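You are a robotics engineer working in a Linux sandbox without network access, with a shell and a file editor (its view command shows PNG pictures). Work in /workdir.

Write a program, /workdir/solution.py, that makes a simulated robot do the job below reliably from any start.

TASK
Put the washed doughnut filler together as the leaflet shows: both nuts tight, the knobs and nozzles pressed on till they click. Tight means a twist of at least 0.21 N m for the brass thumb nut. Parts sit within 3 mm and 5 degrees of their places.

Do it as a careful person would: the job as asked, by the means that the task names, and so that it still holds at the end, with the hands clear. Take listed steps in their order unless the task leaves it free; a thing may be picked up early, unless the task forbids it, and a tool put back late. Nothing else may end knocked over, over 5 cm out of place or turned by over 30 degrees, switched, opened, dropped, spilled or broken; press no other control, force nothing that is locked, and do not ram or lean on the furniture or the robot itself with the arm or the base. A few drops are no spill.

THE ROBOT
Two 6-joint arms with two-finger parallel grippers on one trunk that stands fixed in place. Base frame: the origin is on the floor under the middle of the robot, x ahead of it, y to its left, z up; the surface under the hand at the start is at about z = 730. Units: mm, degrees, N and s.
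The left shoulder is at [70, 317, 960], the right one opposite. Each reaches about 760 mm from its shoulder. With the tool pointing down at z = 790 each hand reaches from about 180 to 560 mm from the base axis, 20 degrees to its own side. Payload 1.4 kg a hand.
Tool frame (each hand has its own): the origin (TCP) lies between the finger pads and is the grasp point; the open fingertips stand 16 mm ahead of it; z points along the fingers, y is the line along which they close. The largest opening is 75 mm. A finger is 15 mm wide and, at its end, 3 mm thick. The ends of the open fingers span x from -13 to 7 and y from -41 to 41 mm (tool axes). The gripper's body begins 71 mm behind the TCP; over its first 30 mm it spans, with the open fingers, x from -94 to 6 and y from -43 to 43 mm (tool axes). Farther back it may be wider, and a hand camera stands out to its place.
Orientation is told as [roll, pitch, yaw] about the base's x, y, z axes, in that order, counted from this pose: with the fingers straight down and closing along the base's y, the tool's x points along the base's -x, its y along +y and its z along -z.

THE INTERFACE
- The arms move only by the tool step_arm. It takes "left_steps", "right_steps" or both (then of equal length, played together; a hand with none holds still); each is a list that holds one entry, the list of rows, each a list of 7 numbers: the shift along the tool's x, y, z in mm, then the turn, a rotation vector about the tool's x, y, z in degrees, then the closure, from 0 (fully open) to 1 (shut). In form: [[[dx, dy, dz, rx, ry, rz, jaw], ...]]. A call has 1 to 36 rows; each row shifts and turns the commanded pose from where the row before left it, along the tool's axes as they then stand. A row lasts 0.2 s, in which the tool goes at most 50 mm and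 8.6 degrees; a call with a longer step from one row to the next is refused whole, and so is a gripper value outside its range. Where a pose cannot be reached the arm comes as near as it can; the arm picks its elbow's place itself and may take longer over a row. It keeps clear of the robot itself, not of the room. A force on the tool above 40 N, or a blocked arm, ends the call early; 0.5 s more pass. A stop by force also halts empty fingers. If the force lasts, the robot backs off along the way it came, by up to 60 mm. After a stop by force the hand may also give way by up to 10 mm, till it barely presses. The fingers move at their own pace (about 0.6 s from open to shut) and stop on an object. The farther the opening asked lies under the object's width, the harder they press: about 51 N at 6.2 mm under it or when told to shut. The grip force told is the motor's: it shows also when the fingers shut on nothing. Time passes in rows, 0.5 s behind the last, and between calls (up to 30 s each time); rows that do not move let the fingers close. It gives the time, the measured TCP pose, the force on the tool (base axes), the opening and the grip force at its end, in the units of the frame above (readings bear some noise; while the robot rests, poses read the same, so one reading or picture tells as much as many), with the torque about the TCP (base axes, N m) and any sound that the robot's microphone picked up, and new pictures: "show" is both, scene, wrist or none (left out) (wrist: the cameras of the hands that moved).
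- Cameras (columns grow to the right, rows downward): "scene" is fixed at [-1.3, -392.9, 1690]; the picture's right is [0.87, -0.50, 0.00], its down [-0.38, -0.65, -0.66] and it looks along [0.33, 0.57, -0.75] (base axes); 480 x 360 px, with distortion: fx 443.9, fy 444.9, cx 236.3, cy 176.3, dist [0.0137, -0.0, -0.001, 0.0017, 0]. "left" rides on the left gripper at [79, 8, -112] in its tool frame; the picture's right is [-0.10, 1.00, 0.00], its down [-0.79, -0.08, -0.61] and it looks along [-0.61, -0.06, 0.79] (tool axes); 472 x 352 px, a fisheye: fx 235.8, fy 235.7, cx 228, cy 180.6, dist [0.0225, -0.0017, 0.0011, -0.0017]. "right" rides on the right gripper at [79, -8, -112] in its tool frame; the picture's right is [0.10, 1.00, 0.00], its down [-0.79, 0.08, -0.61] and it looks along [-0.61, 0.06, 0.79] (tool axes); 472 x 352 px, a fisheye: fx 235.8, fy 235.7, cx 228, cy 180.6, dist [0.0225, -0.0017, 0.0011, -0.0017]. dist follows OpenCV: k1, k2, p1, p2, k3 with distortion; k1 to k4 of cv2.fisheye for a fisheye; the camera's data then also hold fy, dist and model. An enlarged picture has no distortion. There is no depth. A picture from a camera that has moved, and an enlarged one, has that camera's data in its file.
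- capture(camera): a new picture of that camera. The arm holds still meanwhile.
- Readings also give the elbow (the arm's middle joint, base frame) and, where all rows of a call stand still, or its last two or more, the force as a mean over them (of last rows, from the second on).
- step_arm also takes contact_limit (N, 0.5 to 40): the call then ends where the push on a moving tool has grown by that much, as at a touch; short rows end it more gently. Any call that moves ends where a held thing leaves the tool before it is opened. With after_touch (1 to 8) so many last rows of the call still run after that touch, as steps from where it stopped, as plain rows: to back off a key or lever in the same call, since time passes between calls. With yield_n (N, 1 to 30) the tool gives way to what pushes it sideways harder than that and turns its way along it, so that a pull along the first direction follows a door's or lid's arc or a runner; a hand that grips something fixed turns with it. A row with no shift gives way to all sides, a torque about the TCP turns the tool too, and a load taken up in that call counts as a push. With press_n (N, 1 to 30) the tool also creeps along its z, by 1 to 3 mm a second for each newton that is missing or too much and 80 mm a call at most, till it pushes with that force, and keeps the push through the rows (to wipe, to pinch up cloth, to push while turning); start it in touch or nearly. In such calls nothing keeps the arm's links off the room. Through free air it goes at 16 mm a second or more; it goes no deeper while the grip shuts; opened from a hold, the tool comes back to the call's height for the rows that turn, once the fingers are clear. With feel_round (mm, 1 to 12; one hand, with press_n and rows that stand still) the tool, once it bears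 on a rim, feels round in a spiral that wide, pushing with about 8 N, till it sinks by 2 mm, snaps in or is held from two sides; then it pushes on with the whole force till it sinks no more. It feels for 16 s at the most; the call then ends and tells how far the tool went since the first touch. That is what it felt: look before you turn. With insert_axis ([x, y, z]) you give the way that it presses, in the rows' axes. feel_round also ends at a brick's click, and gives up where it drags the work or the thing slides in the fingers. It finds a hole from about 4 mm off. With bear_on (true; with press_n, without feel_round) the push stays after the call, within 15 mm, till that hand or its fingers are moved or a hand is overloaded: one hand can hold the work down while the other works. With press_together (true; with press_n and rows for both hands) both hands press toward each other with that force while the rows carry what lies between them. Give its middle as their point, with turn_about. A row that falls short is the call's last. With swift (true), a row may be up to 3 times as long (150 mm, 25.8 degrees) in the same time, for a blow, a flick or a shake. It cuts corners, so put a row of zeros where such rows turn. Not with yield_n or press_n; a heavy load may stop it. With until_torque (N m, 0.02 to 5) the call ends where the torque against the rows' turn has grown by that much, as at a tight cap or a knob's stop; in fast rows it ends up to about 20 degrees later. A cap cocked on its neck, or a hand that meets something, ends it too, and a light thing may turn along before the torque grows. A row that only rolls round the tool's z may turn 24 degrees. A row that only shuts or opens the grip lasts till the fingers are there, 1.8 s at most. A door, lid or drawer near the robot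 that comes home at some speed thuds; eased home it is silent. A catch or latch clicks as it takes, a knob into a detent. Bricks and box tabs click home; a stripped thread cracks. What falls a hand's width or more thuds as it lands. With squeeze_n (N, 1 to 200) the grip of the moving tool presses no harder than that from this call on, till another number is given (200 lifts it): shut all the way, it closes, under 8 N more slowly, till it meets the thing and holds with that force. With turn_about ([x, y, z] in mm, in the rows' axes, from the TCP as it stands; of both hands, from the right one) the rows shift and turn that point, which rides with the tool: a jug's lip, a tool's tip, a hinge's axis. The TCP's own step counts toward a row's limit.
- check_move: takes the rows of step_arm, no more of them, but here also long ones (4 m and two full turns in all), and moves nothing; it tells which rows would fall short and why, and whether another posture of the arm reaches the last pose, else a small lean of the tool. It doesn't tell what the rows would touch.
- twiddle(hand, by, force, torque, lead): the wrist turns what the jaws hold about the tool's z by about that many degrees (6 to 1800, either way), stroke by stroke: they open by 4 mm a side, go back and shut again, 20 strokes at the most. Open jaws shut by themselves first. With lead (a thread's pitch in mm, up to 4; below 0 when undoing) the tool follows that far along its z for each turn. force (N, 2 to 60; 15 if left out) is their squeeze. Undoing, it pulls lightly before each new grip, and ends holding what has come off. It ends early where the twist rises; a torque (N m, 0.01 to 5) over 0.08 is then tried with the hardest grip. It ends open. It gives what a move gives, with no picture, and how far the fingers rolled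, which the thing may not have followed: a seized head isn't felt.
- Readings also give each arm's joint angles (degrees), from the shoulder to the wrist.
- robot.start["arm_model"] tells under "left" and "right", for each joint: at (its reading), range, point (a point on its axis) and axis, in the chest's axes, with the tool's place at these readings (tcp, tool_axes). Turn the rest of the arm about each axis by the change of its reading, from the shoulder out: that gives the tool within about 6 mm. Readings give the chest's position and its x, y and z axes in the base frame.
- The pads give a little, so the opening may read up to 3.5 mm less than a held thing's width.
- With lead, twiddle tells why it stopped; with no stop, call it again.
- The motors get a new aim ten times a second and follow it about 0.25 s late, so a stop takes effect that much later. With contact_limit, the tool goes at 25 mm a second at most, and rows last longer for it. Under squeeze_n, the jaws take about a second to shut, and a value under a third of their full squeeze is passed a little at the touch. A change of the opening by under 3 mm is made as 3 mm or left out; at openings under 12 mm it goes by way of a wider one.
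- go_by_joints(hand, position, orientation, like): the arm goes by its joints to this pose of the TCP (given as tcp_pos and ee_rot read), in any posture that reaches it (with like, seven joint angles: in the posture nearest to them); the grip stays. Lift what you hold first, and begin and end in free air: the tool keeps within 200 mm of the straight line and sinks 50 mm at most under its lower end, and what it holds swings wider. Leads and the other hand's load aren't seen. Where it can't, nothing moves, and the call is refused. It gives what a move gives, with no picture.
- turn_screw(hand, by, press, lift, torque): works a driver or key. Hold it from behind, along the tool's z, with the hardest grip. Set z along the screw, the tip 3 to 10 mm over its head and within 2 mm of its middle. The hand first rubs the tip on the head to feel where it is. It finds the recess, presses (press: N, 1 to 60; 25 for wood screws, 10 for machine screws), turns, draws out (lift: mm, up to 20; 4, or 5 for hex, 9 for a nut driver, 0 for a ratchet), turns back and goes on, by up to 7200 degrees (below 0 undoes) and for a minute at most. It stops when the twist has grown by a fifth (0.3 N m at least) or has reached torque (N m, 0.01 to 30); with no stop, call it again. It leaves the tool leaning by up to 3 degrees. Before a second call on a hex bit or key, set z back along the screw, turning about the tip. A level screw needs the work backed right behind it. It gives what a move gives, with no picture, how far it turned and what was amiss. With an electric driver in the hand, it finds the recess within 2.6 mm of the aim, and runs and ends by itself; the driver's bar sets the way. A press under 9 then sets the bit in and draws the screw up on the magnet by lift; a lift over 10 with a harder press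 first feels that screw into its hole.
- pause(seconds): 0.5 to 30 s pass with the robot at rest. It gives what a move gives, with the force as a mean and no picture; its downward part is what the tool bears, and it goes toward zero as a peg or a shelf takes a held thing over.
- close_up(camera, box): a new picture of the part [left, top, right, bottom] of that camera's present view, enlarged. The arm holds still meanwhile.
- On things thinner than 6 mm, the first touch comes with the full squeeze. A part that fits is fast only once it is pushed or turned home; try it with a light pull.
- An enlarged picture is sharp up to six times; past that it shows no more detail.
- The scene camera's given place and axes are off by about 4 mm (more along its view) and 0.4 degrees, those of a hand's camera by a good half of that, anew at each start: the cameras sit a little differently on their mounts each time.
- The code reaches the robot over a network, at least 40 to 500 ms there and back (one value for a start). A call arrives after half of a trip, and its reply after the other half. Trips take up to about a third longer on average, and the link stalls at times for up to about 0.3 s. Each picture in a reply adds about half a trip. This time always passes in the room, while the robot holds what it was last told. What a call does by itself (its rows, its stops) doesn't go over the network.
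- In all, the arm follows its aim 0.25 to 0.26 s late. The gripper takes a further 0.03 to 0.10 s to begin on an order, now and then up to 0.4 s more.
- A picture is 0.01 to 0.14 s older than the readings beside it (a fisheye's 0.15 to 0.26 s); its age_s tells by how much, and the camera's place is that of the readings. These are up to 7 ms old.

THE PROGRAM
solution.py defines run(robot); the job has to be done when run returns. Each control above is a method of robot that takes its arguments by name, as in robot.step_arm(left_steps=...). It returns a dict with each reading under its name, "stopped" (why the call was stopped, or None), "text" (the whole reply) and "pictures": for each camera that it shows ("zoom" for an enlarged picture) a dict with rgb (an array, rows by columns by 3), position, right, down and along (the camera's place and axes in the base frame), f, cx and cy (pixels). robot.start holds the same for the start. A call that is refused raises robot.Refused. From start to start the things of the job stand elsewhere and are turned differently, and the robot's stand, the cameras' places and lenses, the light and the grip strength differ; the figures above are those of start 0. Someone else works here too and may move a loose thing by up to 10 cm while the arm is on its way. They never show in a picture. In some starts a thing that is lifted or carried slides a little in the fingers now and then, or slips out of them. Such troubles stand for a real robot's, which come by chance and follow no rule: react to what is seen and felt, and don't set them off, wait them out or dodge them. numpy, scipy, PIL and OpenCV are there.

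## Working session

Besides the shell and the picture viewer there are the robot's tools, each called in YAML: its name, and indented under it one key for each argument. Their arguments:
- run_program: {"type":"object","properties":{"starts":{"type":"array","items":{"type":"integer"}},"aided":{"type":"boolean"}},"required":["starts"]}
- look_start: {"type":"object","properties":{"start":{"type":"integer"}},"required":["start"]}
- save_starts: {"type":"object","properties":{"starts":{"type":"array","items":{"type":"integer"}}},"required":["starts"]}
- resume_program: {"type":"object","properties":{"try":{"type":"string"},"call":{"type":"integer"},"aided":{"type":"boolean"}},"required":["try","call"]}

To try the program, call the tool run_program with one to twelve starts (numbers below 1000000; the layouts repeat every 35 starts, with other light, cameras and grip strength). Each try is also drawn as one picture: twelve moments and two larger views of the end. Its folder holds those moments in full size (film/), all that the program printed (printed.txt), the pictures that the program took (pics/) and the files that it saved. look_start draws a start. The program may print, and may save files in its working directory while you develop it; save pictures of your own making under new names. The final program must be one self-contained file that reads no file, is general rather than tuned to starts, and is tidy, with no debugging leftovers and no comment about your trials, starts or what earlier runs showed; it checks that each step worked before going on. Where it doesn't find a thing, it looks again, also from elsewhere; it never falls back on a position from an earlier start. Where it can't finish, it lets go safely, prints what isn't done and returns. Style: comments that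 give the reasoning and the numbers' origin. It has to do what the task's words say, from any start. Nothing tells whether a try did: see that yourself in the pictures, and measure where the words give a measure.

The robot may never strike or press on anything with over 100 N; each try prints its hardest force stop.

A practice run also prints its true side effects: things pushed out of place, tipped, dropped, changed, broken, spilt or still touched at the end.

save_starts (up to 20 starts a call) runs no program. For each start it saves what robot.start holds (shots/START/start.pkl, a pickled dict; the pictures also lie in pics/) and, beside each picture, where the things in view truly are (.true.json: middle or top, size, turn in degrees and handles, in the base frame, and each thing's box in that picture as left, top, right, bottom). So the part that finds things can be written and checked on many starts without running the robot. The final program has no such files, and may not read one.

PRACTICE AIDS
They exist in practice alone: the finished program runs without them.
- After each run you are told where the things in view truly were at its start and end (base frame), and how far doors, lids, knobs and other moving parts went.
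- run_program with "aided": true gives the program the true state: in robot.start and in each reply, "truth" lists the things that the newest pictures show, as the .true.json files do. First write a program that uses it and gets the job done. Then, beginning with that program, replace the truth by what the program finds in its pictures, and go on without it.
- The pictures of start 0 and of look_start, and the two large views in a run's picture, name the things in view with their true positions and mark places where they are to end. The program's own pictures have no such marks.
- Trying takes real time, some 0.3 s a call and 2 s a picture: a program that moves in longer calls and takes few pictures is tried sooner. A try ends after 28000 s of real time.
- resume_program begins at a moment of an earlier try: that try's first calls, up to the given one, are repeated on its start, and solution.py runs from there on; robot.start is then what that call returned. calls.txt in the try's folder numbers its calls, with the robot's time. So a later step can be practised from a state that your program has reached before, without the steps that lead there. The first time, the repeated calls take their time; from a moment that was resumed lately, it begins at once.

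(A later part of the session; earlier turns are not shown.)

View /workdir/tmp/s.png

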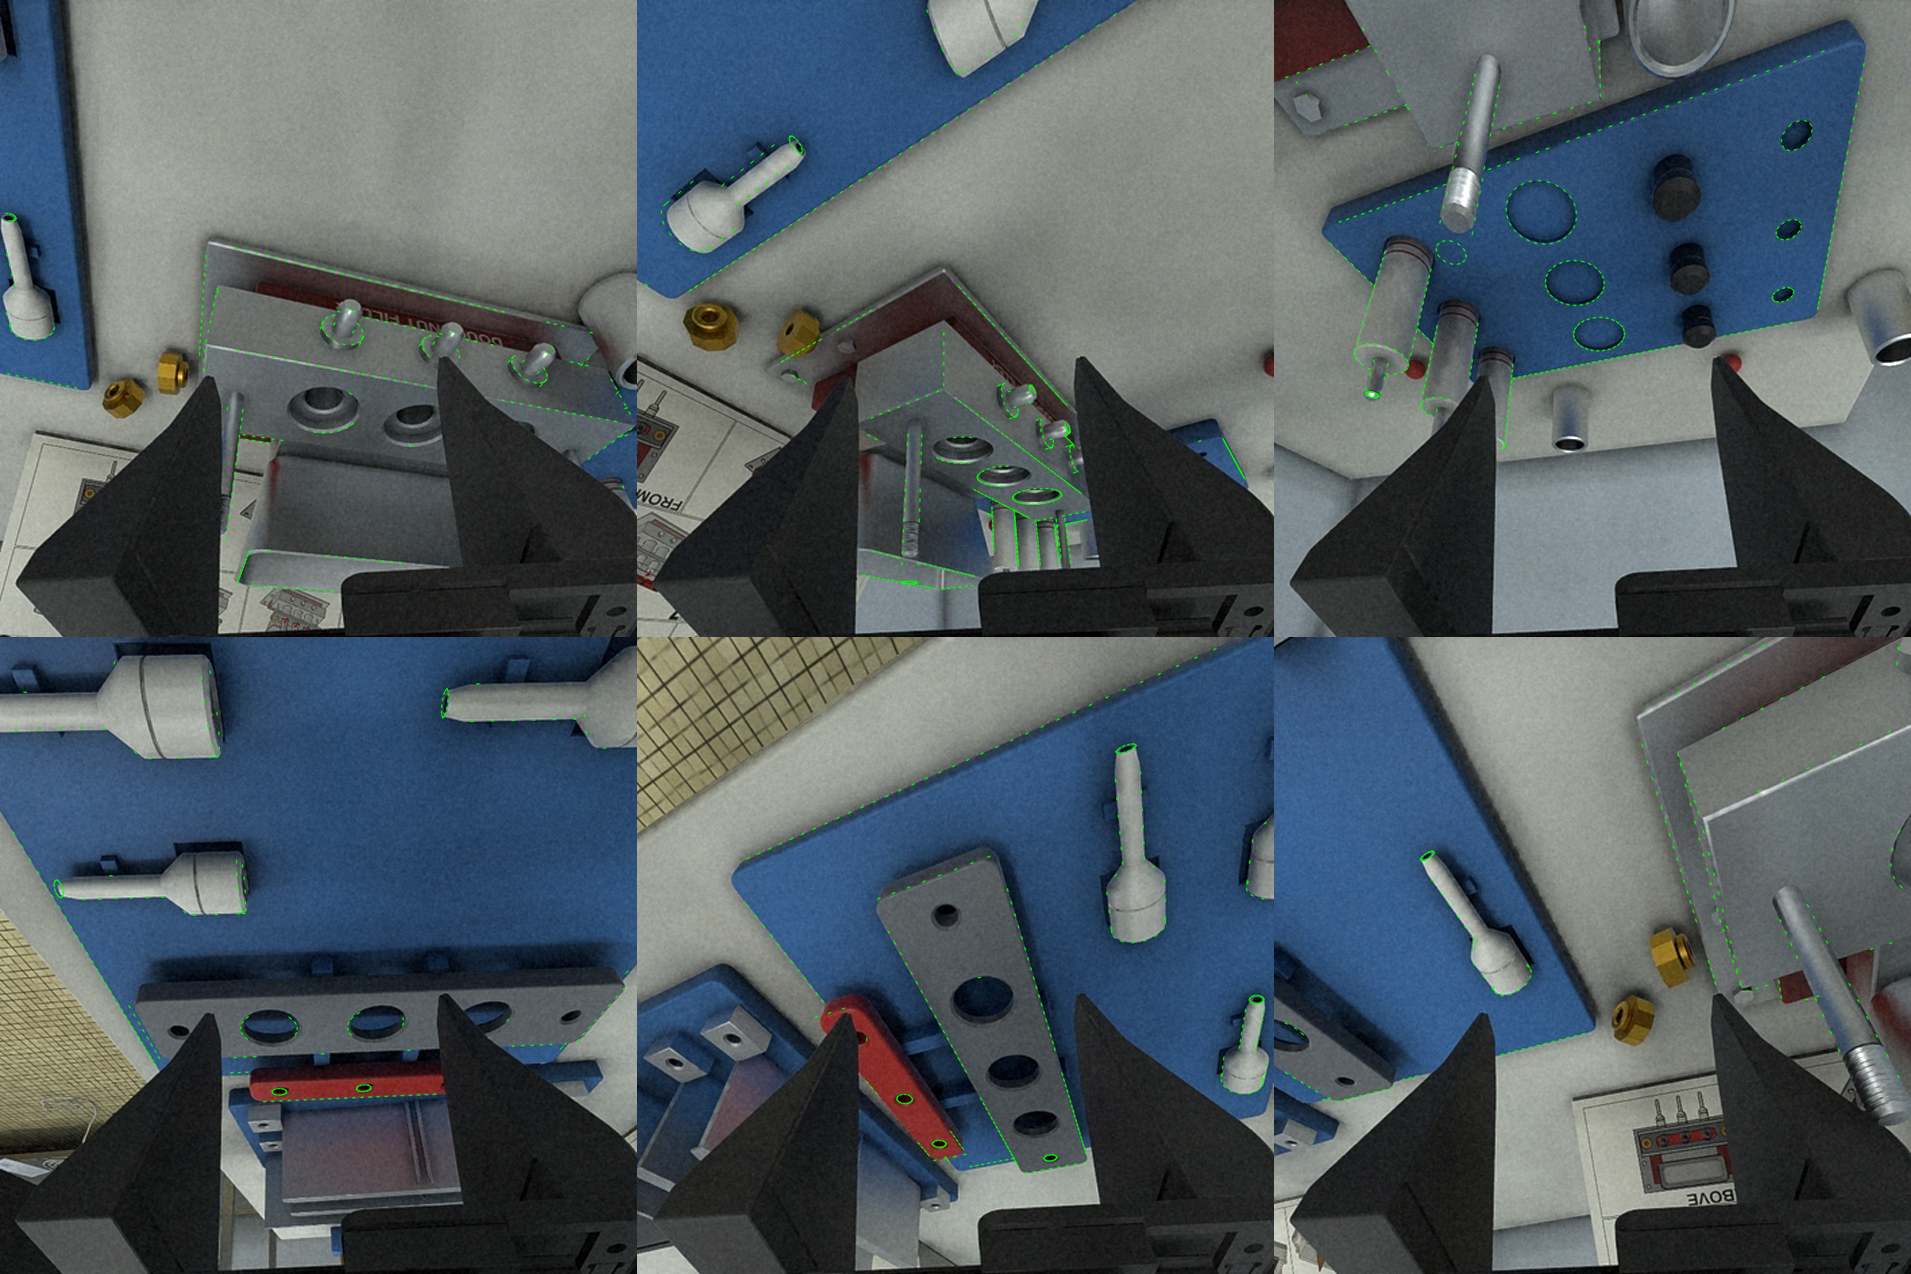

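```bash
cd /workdir; ls; ls src dev tmp runs; cat src/a_math.py; cat src/b_shape.py
```

```text
dev
pics
runs
shots
solution.py
src
start0
tmp
tools.py
dev:
__pycache__
base.py
core.py
fit0.py

runs:
002_start1
003_start0
005_start0
005_start14
005_start7
005_start9
006_start0
006_start10
006_start13
006_start3
006_start5
006_start7
007_start16
007_start51
008_start3

src:
a_math.py
b_shape.py

tmp:
ba1.pkl
ba1.py
ba2.pkl
ba2.py
ba3.pkl
ba3.py
k.py
s.png
s2.png
v.py
import itertools

import cv2
import numpy as np
from scipy.spatial.transform import Rotation

# ---------------------------------------------------------------------------------------------
# Poses are 4 x 4 matrices, in mm; every helper also takes stacks of them.
# ---------------------------------------------------------------------------------------------
X, Y, Z = np.eye(3)


def norm(v):
    return np.linalg.norm(v, axis=-1)


def unit(v):
    v = np.asarray(v, float)
    return v / (norm(v)[..., None] + 1e-12)


def shift(v):
    v = np.asarray(v, float)
    pose = np.tile(np.eye(4), v.shape[:-1] + (1, 1))
    pose[..., :3, 3] = v
    return pose


def turn(axis, degrees=1.0):
    """A turn about an axis through the origin; a rotation vector in degrees will do alone."""
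    vector = np.asarray(axis, float) * np.asarray(degrees, float)[..., None]
    pose = shift(0 * vector)
    matrices = Rotation.from_rotvec(vector.reshape(-1, 3), degrees=True).as_matrix()
    pose[..., :3, :3] = matrices.reshape(vector.shape + (3,))
    return pose


def turn_of(pose):
    """The rotation vector of a pose, in degrees."""
    vectors = Rotation.from_matrix(pose[..., :3, :3].reshape(-1, 3, 3)).as_rotvec(degrees=True)
    return vectors.reshape(pose.shape[:-2] + (3,))


def place_of(pose):
    return pose[..., :3, 3]


def inverse(pose):
    return np.linalg.inv(pose)


def apply(pose, points):
    """Rows of points, carried by a pose (or by each of a stack)."""
    return points @ np.swapaxes(pose[..., :3, :3], -1, -2) + pose[..., None, :3, 3]


def nudge(pose, twist, about):
    """The pose after a shift twist[:3] and a turn twist[3:] about a point, in base axes."""
    return shift(about + twist[..., :3]) @ turn(twist[..., 3:]) @ shift(-about) @ pose


def twist_between(start, end, about):
    """The twist that nudges `start` into `end`."""
    step = end @ inverse(start)
    return np.concatenate([apply(step, about[None])[..., 0, :] - about, turn_of(step)], -1)


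def between(start, end, shares):
    """Poses on the straight way from one pose to another."""
    shares = np.asarray(shares, float)[..., None]
    about = place_of(start)
    return nudge(start, shares * twist_between(start, end, about), about)


def angle(a, b):
    return np.degrees(np.arccos(np.clip((unit(a) * unit(b)).sum(-1), -1, 1)))


def swing(a, b):
    """The least turn that takes direction a to direction b."""
    axis = np.cross(a, b)
    return turn(unit(axis + 1e-9 * np.cross(a, [0.6, 0.8, 0.1])), angle(a, b))


def lattice(*ranges):
    return np.array(list(itertools.product(*ranges)), float)


# ---------------------------------------------------------------------------------------------
# Shapes: what a thing fills (for clearance and sight lines) and which edges it shows.
# ---------------------------------------------------------------------------------------------
class Shape:
    """Boxes and cylinders, with samples (point, tangent) along the edges worth looking for."""

    def __init__(self, step=5.0):
        self.step = step
        self.solids = []   # (frame, half sizes, is a cylinder along the frame's z)
        self.cones = []    # (frame, r0, z0, r1, z1): round faces, whose outline depends on the view
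        self.edges = np.zeros((0, 6))
        self.radius = 0    # of a ball

    def line(self, a, b):
        a, b = np.array(a, float), np.array(b, float)
        count = max(2, int(norm(b - a) / self.step))
        shares = np.linspace(0.06, 0.94, count)[:, None]   # corners are rounded
        self.add_edges(np.eye(4), a + shares * (b - a), np.tile(unit(b - a), (count, 1)))

    def ring(self, centre, radius, frame=np.eye(4)):
        around = circle(max(12, int(8 * radius / self.step)))
        self.add_edges(frame, np.array(centre) + radius * around, np.cross(Z, around))

    def add_edges(self, frame, points, tangents):
        rows = np.hstack([apply(frame, points), tangents @ frame[:3, :3].T])
        self.edges = np.vstack([self.edges, rows])

    def box(self, xs, ys, zs, rims=(), corners=False, frame=np.eye(4)):
        """A box; `rims` are the heights at which its outline counts as an edge."""
        low, high = np.array([xs, ys, zs], float).T
        self.solids.append((frame @ shift((low + high) / 2), (high - low) / 2, False))
        for z in rims:
            for i in (0, 1):
                self.line((xs[0], ys[i], z), (xs[1], ys[i], z))
                self.line((xs[i], ys[0], z), (xs[i], ys[1], z))
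        if corners:
            for x, y in itertools.product(xs, ys):
                self.line((x, y, zs[0]), (x, y, zs[1]))

    def lathe(self, sections, rings=(), frame=np.eye(4)):
        """A round thing along the frame's z: sections (r0, z0, r1, z1) and edge rings (r, z)."""
        for r0, z0, r1, z1 in sections:
            r = (r0 + r1) / 2
            self.solids.append((frame @ shift((z0 + z1) / 2 * Z), np.array([r, r, (z1 - z0) / 2]), True))
            self.cones.append((frame, r0, z0, r1, z1))
        for r, z in rings:
            self.ring(z * Z, r, frame)

    def outline(self, pose, eye):
        """Points and tangents of all edges, hidden or not, at a pose (or a stack) from the eye."""
        stack = pose.shape[:-2]
        eye = apply(inverse(pose), eye[None])
        points = [np.broadcast_to(self.edges[:, :3], stack + (len(self.edges), 3))]
        tangents = [np.broadcast_to(self.edges[:, 3:], points[0].shape)]
        for frame, r0, z0, r1, z1 in self.cones:
            local = apply(inverse(frame), eye)
            # The sight line grazes a cone along the two generators at this angle from the eye.
            level = r0 + (r1 - r0) / (z1 - z0) * (local[..., 2] - z0)
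            graze = np.arccos(np.clip(level / (norm(local[..., :2]) + 1e-6), -1, 1))
            shares = np.linspace(0.1, 0.9, max(2, int((z1 - z0) / self.step)))[:, None]
            for side in (-1, 1):
                a = np.arctan2(local[..., 1], local[..., 0]) + side * graze
                out = np.stack([np.cos(a), np.sin(a), 0 * a], -1)
                along = (r1 - r0) * out + (z1 - z0) * Z
                points.append(apply(frame, r0 * out + z0 * Z + shares * along))
                tangents.append(np.broadcast_to(unit(along) @ frame[:3, :3].T, points[-1].shape))
        if self.radius:
            sight, share = unit(eye), self.radius / norm(eye)[..., None]
            across = unit(np.cross(sight, [0.01, 1, 0]))
            around = circle(24)
            out = around[:, :1] * across + around[:, 1:2] * np.cross(sight, across)
            points.append(self.radius * (share * sight + np.sqrt(np.abs(1 - share ** 2)) * out))
            tangents.append(np.cross(sight, out))
        return (apply(pose, np.concatenate(points, -2)),
                np.concatenate(tangents, -2) @ np.swapaxes(pose[..., :3, :3], -1, -2))

    def solids_at(self, pose):
        return [(pose @ frame, half, is_round) for frame, half, is_round in self.solids]


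def circle(count):
    a = np.arange(count) * 2 * np.pi / count
    return np.stack([np.cos(a), np.sin(a), 0 * a], 1)


def gap(solids, points, reach=30.0):
    """Each point's distance from the nearest solid: below 0 inside, `reach` at the most."""
    flat = points.reshape(-1, 3)
    x, y, z = np.ascontiguousarray(flat.T, np.float32)
    spans = [(c.min() - reach, c.max() + reach) for c in (x, y, z)]
    result = np.full(len(flat), reach)
    for frame, half, is_round in solids:
        middle, size = place_of(frame), np.abs(frame[:3, :3]) @ half
        if any(m + s < low or m - s > high for m, s, (low, high) in zip(middle, size, spans)):
            continue
        low, high = np.float32(middle - size - reach), np.float32(middle + size + reach)
        near = np.flatnonzero((z < high[2]) & (z > low[2]) & (x < high[0]) & (x > low[0])
                              & (y < high[1]) & (y > low[1]))
        local = np.abs((flat[near] - middle) @ frame[:3, :3])
        over = local - half
        if is_round:
            over = np.stack([norm(local[:, :2]) - half[0], over[:, 2]], 1)
        result[near] = np.minimum(result[near], norm(np.maximum(over, 0)) + np.minimum(over.max(1), 0))
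    return result.reshape(points.shape[:-1])


def in_sight(solids, points, eye, skin=0.7):
    """Which points the eye sees. Solids lose a thin skin, so that their own edges show."""
    flat = points.reshape(-1, 3)
    seen = np.ones(len(flat), bool)
    rays = unit(flat - eye)
    for frame, half, is_round in solids:
        to_middle = place_of(frame) - eye
        near = np.flatnonzero(seen & (rays @ to_middle > np.sqrt(max(0, to_middle @ to_middle - half @ half)))
                              if to_middle @ to_middle > half @ half else seen)
        if not len(near):
            continue
        start = -to_middle @ frame[:3, :3]
        way = (flat[near] - eye) @ frame[:3, :3] + 1e-9
        inner = np.maximum(half - skin, 0.1)
        a, b = (-inner - start) / way, (inner - start) / way
        enter, leave = np.minimum(a, b).max(1), np.maximum(a, b).min(1)
        if is_round:
            square = (way[:, :2] ** 2).sum(1)
            middle = -(way[:, :2] @ start[:2]) / square
            root = np.sqrt(np.maximum(middle ** 2 - (start[:2] @ start[:2] - inner[0] ** 2) / square, 0))
            enter, leave = np.maximum(enter, middle - root), np.minimum(leave, middle + root)
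        seen[near] = ~((enter < leave) & (enter < 1) & (leave > 0))
    return seen.reshape(points.shape[:-1])
```

```bash
cd /workdir; cat dev/base.py; cat dev/core.py; cat dev/fit0.py; cat tools.py
```

```text
import numpy as np, pickle, cv2, time
from scipy.spatial.transform import Rotation as Rot
R0=np.diag([-1.,1,-1])
def rx(a): return Rot.from_euler('x',a,degrees=True).as_matrix()
def ry(a): return Rot.from_euler('y',a,degrees=True).as_matrix()
def rz(a): return Rot.from_euler('z',a,degrees=True).as_matrix()
def T(R=np.eye(3),p=(0,0,0)):
    M=np.eye(4); M[:3,:3]=R; M[:3,3]=p; return M
def inv(M): return T(M[:3,:3].T,-M[:3,:3].T@M[:3,3])
def rpose(r,h='left'):
    return T(Rot.from_euler('xyz',r[h+'_ee_rot'],degrees=True).as_matrix()@R0,r[h+'_tcp_pos'])
LO=np.array([-148,-88,2,-88,2,-118.]); HI=np.array([173,118,175,88,178,118.])
def fk(q):
    M=T(rz(-q[0]),(60,300,960))@T(ry(q[1]),(20,0,0))@T(ry(q[2]-90),(0,0,264))@T(ry(q[3]-90),(245,0,60))@T(rx(q[4]-90),(0,0,-74))@T(rz(q[5]))@T(R0,(-44,0,-166.3))
    return M
def ik(M):
    W=M[:3,3]+M[:3,:3]@[-44,0,-166.3]-[60,300,960]
    az=np.degrees(np.arctan2(W[1],W[0]))
    a,b,c=Rot.from_matrix(rz(-az)@M[:3,:3]@R0).as_euler('YXZ',degrees=True)
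    r=np.hypot(W[0],W[1])-20+74*np.sin(np.radians(a)); z=W[2]+74*np.cos(np.radians(a))
    L=np.hypot(245,60); d=np.hypot(r,z)
    cs=(d*d-264**2-L*L)/(2*264*L)
    if abs(cs)>1: return None
    e=np.arccos(cs)
    q2=np.degrees(np.arctan2(r,z)-np.arctan2(L*np.sin(e),264+L*np.cos(e)))
    q3=np.degrees(e+np.arctan2(60,245))
    return np.array([-az,q2,q3,a+180-q2-q3,b+90,c])
def ok(M,m=2):
    q=ik(M)
    return q is not None and (q>LO+m).all() and (q<HI-m).all() and q[2]>25
def tool(p,yaw=0,tilt=0,roll=0):
    return T(rz(yaw)@ry(-tilt)@rx(roll)@R0,p)
def rows(A,B,jaw,step=40,turn=7,n=None):
    rv=Rot.from_matrix(A[:3,:3].T@B[:3,:3]).as_rotvec()
    d=B[:3,3]-A[:3,3]
    n=n or max(1,int(np.ceil(max(np.linalg.norm(d)/step,np.degrees(np.linalg.norm(rv))/turn))))
    out=[]
    for i in range(n):
        R=A[:3,:3]@Rot.from_rotvec(rv*i/n).as_matrix()
        out.append([*map(float,R.T@d/n),*map(float,np.degrees(rv)/n),float(jaw)])
    return out
class Log:
    def __init__(s,robot):
        s.r=robot; s.f=open('log.pkl','wb'); s.start=robot.start; s.Refused=robot.Refused; s.dump('start',{},robot.start)
    def dump(s,n,k,r):
        r=dict(r); r['pictures']={c:{**p,'rgb':cv2.imencode('.png',p['rgb'])[1]} for c,p in r.get('pictures',{}).items()}
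        pickle.dump((n,k,r),s.f); s.f.flush()
    def __getattr__(s,n):
        def f(**k):
            r=getattr(s.r,n)(**k); s.dump(n,k,r); return r
        return f
def load(d):
    out=[]
    with open(d+'/log.pkl','rb') as f:
        while True:
            try: n,k,r=pickle.load(f)
            except Exception: break
            for p in r['pictures'].values(): p['rgb']=cv2.imdecode(p['rgb'],1)
            out.append((n,k,r))
    return out
class Cam:
    def __init__(s,p):
        s.rgb=p['rgb']; s.T=T(np.array([p['right'],p['down'],p['along']]).T,p['position'])
        u,_,v=np.linalg.svd(s.T[:3,:3]); s.T[:3,:3]=u@v
        s.f=np.array([p['f'],p.get('fy',p['f'])]); s.c=np.array([p['cx'],p['cy']]); s.model=p.get('model'); s.d=p.get('dist')
    def proj(s,P):
        X=(np.asarray(P,float)-s.T[:3,3])@s.T[:3,:3]
        if s.model=='fisheye':
            r=np.hypot(X[...,0],X[...,1])+1e-9; t=np.arctan2(r,X[...,2]); t2=t*t; k=s.d
            x=X[...,:2]*(t*(1+t2*(k[0]+t2*(k[1]+t2*(k[2]+t2*k[3]))))/r)[...,None]
        else:
            x=X[...,:2]/np.maximum(X[...,2:],1e-3)
            if s.model=='radial':
                k=s.d; r2=(x*x).sum(-1); a,b=x[...,0],x[...,1]; g=1+k[0]*r2+k[1]*r2*r2
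                x=np.stack([a*g+2*k[2]*a*b+k[3]*(r2+2*a*a),b*g+k[2]*(r2+2*b*b)+2*k[3]*a*b],-1)
        return x*s.f+s.c
def ortho(cams,F,z,xr,yr,res):
    xs=np.arange(xr[1],xr[0],-res); ys=np.arange(yr[1],yr[0],-res)
    X,Y=np.meshgrid(xs,ys,indexing='ij'); P=np.stack([X,Y,X*0+z],-1)@F[:3,:3].T+F[:3,3]
    out=np.zeros(X.shape+(3,),np.uint8)
    for c in cams:
        uv=c.proj(P).astype(np.float32); h,w=c.rgb.shape[:2]
        m=(uv[...,0]>=0)&(uv[...,0]<=w-1)&(uv[...,1]>=0)&(uv[...,1]<=h-1)
        if m.any(): out[m]=cv2.remap(c.rgb,uv[...,0],uv[...,1],cv2.INTER_LINEAR)[m]
    return out
def grid(im,xr,yr,res,step=20):
    im=im.copy()
    for x in range(int(np.ceil(xr[0]/step))*step,int(xr[1]),step):
        v=int(round((xr[1]-x)/res)); im[v:v+1,::4]=(255,255,0); cv2.putText(im,str(x),(0,v),0,.4,(0,255,0),1)
    for y in range(int(np.ceil(yr[0]/step))*step,int(yr[1]),step):
        u=int(round((yr[1]-y)/res)); im[::4,u:u+1]=(255,255,0); cv2.putText(im,str(y),(u,10),0,.4,(0,255,0),1)
    return im
import sys; sys.path.insert(0,'/workdir/dev'); sys.path.insert(0,'/workdir')
exec(open('/workdir/src/a_math.py').read()); exec(open('/workdir/src/b_shape.py').read())
DIM=dict(H=75.6,bx=32.6,by=119.6,bz=36,sr=19.2,ir=11.7,iz=72,hz=135,hx0=54.6,hx1=119.8,hy=82.5,baz=6,bax0=-42,bax1=110,bay=125,
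 st=102,str=4,stz=162,sgz=54,sgr=5.5,sgx=53,flr=10,flx=36.5,px0=-25,px1=98,py=100,pz=32,
 lz=20,lx0=-85,lx1=205,ly=87.5,lhx=-60,lhr=7,lpx=75,lpr=19.9,kr=12,kz=42,ktr=10,ktz=45,pr=13.5,ptz=100,psr=3.5,psz=124,ring1=25,ring2=31,
 rz=10,rx0=-140,rx1=140,ry0=-85,ry1=158,ph=14.5,ps=102,phr=4.8,bh=4.5,nx=-93,nx2=42,nb=35,nr=11,nc=15,nc2=5,ntr=4,nt=-35,ntt=-28,ny1=74,ny2=129,nz=20)
def models(p):
    b=Shape(6); b.box((-p['bx'],p['bx']),(-p['by'],p['by']),(p['bz'],p['H']),(p['bz'],p['H']),True)
    b.box((p['bax0'],p['bax1']),(-p['bay'],p['bay']),(0,p['baz']),(p['baz'],))
    b.box((p['px0'],p['px1']),(-p['py'],p['py']),(6,p['pz']),(p['pz'],6))
    b.box((30,112),(-72,72),(30,72)); b.box((60,115),(-77,77),(70,110)); b.box((p['hx0'],p['hx1']),(-p['hy'],p['hy']),(110,p['hz']),(p['hz'],))
    for y in (-55,0,55):
        b.ring((0,y,p['H']),p['sr'])
        b.lathe([(p['flr'],p['bx'],p['flr'],p['flx']),(p['sgr'],p['flx'],p['sgr'],p['sgx'])],[(p['flr'],p['flx']),(p['sgr']-1,p['sgx']+1.5)],shift((0,y,p['sgz']))@turn(Y,-90))
    for y in (-p['st'],p['st']): b.lathe([(p['str'],p['H'],p['str'],p['stz'])],[(p['str']-.5,p['stz'])],shift((0,y,0)))
    l=Shape(6); l.box((p['lx0'],p['lx1']),(-p['ly'],p['ly']),(0,p['lz']),(p['lz'],))
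    for y in (-55,0,55):
        l.ring((p['lhx'],y,p['lz']),p['lhr']); l.ring((p['lpx'],y,p['lz']),p['lpr'])
        l.lathe([(p['kr'],22,p['kr'],p['kz'])],[(p['kr'],p['kz'])],shift((0,y,0)))
        l.lathe([(p['pr'],20,p['pr'],p['ptz']),(p['psr'],p['ptz'],p['psr'],p['psz'])],[(p['pr'],p['ptz']),(p['psr']-.7,125)],shift((165,y,0)))
    r=Shape(6); r.box((p['rx0'],p['rx1']),(p['ry0'],p['ry1']),(0,p['rz']),(p['rz'],))
    r.box((-118,118),(-25,25),(24,36),(36,)); r.box((-75,75),(-81,-55),(24,36),(36,))
    for x in (-55,0,55): r.ring((x,0,36),p['ph']); r.ring((x,-68,36),p['bh'])
    for x in (-p['ps'],p['ps']): r.ring((x,0,36),p['phr'])
    for x,y in ((p['nx'],p['ny1']),(p['nx'],p['ny2']),(p['nx2'],p['ny2'])):
        r.lathe([(p['ntr'],p['ntt'],p['ntr'],p['nc2']),(p['ntr'],p['nc2'],p['nr'],p['nc']),(p['nr'],p['nc'],p['nr'],p['nb'])],[(p['nr'],p['nb']),(3,-35)],shift((x,y,p['nz']))@turn(Y,90))
    return b,l,r
from base import *
np.set_printoptions(precision=2,suppress=True,linewidth=200)
def seg(a,b,step=6):
    a,b=np.array(a,float),np.array(b,float); n=max(2,int(np.linalg.norm(b-a)/step)); t=(np.arange(n)+.5)/n
    return np.hstack([a+t[:,None]*(b-a),np.tile((b-a)/np.linalg.norm(b-a),(n,1))])
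def segn(a,b,n):
    a,b=np.array(a,float),np.array(b,float); t=(np.arange(n)+.5)/n*.9+.05
    return np.hstack([a+t[:,None]*(b-a),np.tile((b-a)/np.linalg.norm(b-a),(n,1))])
def circ(c,r,n=24):
    a=np.arange(n)*2*np.pi/n; z=a*0
    return np.stack([c[0]+r*np.cos(a),c[1]+r*np.sin(a),c[2]+z,-np.sin(a),np.cos(a),z],1)
def rect(x0,x1,y0,y1,z,nx,ny):
    return np.vstack([segn((x0,y0,z),(x1,y0,z),nx),segn((x0,y1,z),(x1,y1,z),nx),segn((x0,y0,z),(x0,y1,z),ny),segn((x1,y0,z),(x1,y1,z),ny)])
def xf(F,E): return np.hstack([E[:,:3]@F[:3,:3].T+F[:3,3],E[:,3:]@F[:3,:3].T])
def flat(x,y,yaw): return T(rz(yaw),(x,y,730))
def prep(c):
    c.im=cv2.GaussianBlur(c.rgb.astype(np.float32),(0,0),.7); c.im*=120/np.percentile(c.im,75)
    g=cv2.GaussianBlur(c.rgb.max(2).astype(np.float32),(0,0),1.5)
    return c
def samp(im,uv): 
    uv=uv.astype(np.float32); sh=uv.shape[:-1]; uv=uv.reshape(len(uv),-1,2)
    return cv2.remap(im,uv[...,0],uv[...,1],cv2.INTER_LINEAR,borderMode=cv2.BORDER_REPLICATE).reshape(sh+im.shape[2:])
def normals(c,E):
    u=c.proj(E[:,:3]); t=c.proj(E[:,:3]+.1*E[:,3:])-u; t/=np.linalg.norm(t,axis=1)[:,None]+1e-12
    return u,t,np.stack([-t[:,1],t[:,0]],1)
def inside(c,E,u,m=4):
    h,w=c.rgb.shape[:2]; ok=(u[:,0]>m)&(u[:,0]<w-m)&(u[:,1]>m)&(u[:,1]<h-m)&((E[:,:3]-c.T[:3,3])@c.T[:3,2]>20)
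    if hasattr(c,'mask'): ok&=samp(c.mask,u[:,None])[:,0]<1
    return ok
def measure(c,E,sig):
    u,t,n=normals(c,E); w=int(2.5*sig+2); d=np.arange(-w,w+1)
    pr=samp(c.im,u[:,None,None]+d[None,:,None,None]*n[:,None,None]+np.array([-1.5,0,1.5])[None,None,:,None]*t[:,None,None]).mean(2)
    g=np.linalg.norm(pr[:,2:]-pr[:,:-2],axis=2)/2/1.73; d=d[1:-1]
    pk=np.zeros_like(g); pk[:,1:-1]=g[:,1:-1]*((g[:,1:-1]>=g[:,2:])&(g[:,1:-1]>=g[:,:-2]))
    k=np.argmax(np.minimum(pk,12)*np.exp(-.5*(d/sig)**2),1).clip(1,len(d)-2); i=np.arange(len(k))
    a,b,e=g[i,k-1],g[i,k],g[i,k+1]; r=d[k]+np.clip(.5*(a-e)/(a-2*b+e-1e-9),-.5,.5)
    J=np.stack([((c.proj(E[:,:3]+.1*np.eye(3)[j])-u)*n).sum(1)/.1 for j in range(3)],1)
    wt=np.clip((pk[i,k]-1.5)/4,0,1)*inside(c,E,u)/(1+(r/(.7*sig))**2)**2
    return r,J,wt
def move(M,x,c): 
    R=Rot.from_rotvec(x[3:]).as_matrix(); return T(R,c-R@c+x[:3])@M
def draw(c,E,sc=2,gain=1.2,col=(0,255,0),im=None):
    if im is None: im=np.clip(cv2.resize(c.rgb,None,fx=sc,fy=sc,interpolation=cv2.INTER_CUBIC)*gain,0,255).astype(np.uint8)
    u,t,n=normals(c,E)
    for a,b in zip(u[inside(c,E,u)],t[inside(c,E,u)]):
        p=(a+.5)*sc-.5; cv2.line(im,tuple(np.round((p-1.5*b)*16).astype(int)),tuple(np.round((p+1.5*b)*16).astype(int)),col,1,cv2.LINE_AA,4)
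    return im
def orient(c,blur,nb=8):
    gx=cv2.Sobel(c.im,-1,1,0)/8; gy=cv2.Sobel(c.im,-1,0,1)/8
    out=[]
    for k in range(nb):
        a=k*np.pi/nb; g=np.linalg.norm(gx*np.cos(a)+gy*np.sin(a),axis=2)/1.73; h=np.linalg.norm(-gx*np.sin(a)+gy*np.cos(a),axis=2)/1.73
        g=np.clip((g-h-1)/5,0,1)
        if hasattr(c,'mask'): g[c.mask>0]=0
        out.append(cv2.GaussianBlur(g,(0,0),blur))
    return np.array(out)
def score(c,O,E):
    u,t,n=normals(c,E); ok=inside(c,E,u); k=np.round(np.arctan2(n[:,1],n[:,0])/np.pi*len(O)).astype(int)%len(O); u=np.round(u[ok]).astype(int)
    return O[k[ok],u[:,1],u[:,0]].sum()
def handmask(c):
    h,w=c.rgb.shape[:2]
    P=np.array([[228,180.6]]); g=cv2.GaussianBlur(c.rgb.max(2).astype(np.float32),(0,0),1)
    m=((g<.42*np.percentile(g,75))&(np.ptp(c.rgb.astype(int),axis=2)<25)).astype(np.uint8)
    m=cv2.morphologyEx(m,cv2.MORPH_OPEN,np.ones((5,5),np.uint8))
    c.mask=cv2.dilate(m,np.ones((9,9),np.uint8))*255
P0=dict(H=60,bx=32,by=120,sr=19.5,sp=55,hz=140,hx0=58,hx1=126,hy=85,lz=20,lx0=-85,lx1=205,ly=90,lhx=-60,lhr=7,lpx=75,lpr=19.5,rz=10,rx0=-140,rx1=140,ry0=-80,ry1=160,ph=15,pz=36,ps=101,psr=4.5,by0=-68,baz=6,bax0=-45,bax1=110,bay=130)
def body(p):
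    return np.vstack([rect(-p['bx'],p['bx'],-p['by'],p['by'],p['H'],10,30)]+[circ((0,k*p['sp'],p['H']),p['sr'],32) for k in(-1,0,1)]+[rect(p['hx0'],p['hx1'],-p['hy'],p['hy'],p['hz'],6,16),segn((p['bax0'],-p['bay'],p['baz']),(p['bax0'],p['bay'],p['baz']),20)])
def ltray(p):
    return np.vstack([rect(p['lx0'],p['lx1'],-p['ly'],p['ly'],p['lz'],30,20)]+[circ((p['lhx'],k*55,p['lz']),p['lhr'],12) for k in(-1,0,1)]+[circ((p['lpx'],k*55,p['lz']),p['lpr'],24) for k in(-1,0,1)])
def rtray(p):
    return np.vstack([rect(p['rx0'],p['rx1'],p['ry0'],p['ry1'],p['rz'],30,26),rect(-118,118,-25,25,36,26,6),rect(-75,75,p['by0']-13,p['by0']+13,36,18,3)]+[circ((k*55,0,36),p['ph'],20) for k in(-1,0,1)]+[circ((k*p['ps'],0,36),p['psr'],10) for k in(-1,1)])
def hidden(P,eye,boxes):
    h=np.zeros(len(P),bool)
    for F,lo,hi in boxes:
        Fi=inv(F); p=P@Fi[:3,:3].T+Fi[:3,3]; d=(Fi[:3,:3]@eye+Fi[:3,3])-p
        with np.errstate(all='ignore'):
            a=(np.array(lo)+1-p)/d; b=(np.array(hi)-1-p)/d
        t0=np.minimum(a,b).max(1); t1=np.maximum(a,b).min(1); h|=(t0<t1)&(t1>0)&(t0<1)
    return h
def boxes(F,p):
    B=[(F[0],(-p['bx'],-p['by'],25),(p['bx'],p['by'],p['H'])),(F[0],(p['hx0']+4,-p['hy']+4,60),(p['hx1']-4,p['hy']-4,p['hz'])),(F[0],(-30,-100,0),(110,100,28)),(F[2],(-118,-25,24),(118,25,36)),(F[2],(-75,-81,24),(75,-55,36))]
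    for k in(-55,0,55): B+=[(F[1],(150,k-15,0),(180,k+15,108)),(F[1],(-13,k-13,0),(13,k+13,46))]
    return B
def twist(A,B,c):
    R=A[:3,:3]@B[:3,:3].T; return np.r_[(A@inv(B)@np.r_[c,1])[:3]-c,Rot.from_matrix(R).as_rotvec()]
def kin(v,th):
    return fk(v['qq']+th[:6])@T(Rot.from_rotvec(th[9:12],degrees=True).as_matrix(),th[6:9])@inv(fk(v['qq']))@v['T0']
import pickle, numpy as np, cv2, json, glob
from PIL import Image
def sheet(files, out, cols=3, scale=1.0, gain=1.0):
    ims=[np.asarray(Image.open(f).convert('RGB')) if isinstance(f,str) else f for f in files]
    ims=[cv2.resize(i,None,fx=scale,fy=scale,interpolation=cv2.INTER_CUBIC) for i in ims]
    h=max(i.shape[0] for i in ims); w=max(i.shape[1] for i in ims)
    rows=(len(ims)+cols-1)//cols
    S=np.zeros((rows*h,cols*w,3),np.uint8)
    for k,i in enumerate(ims):
        S[k//cols*h:k//cols*h+i.shape[0],k%cols*w:k%cols*w+i.shape[1]]=np.clip(i.astype(float)*gain,0,255)
    Image.fromarray(S).save(out)
```

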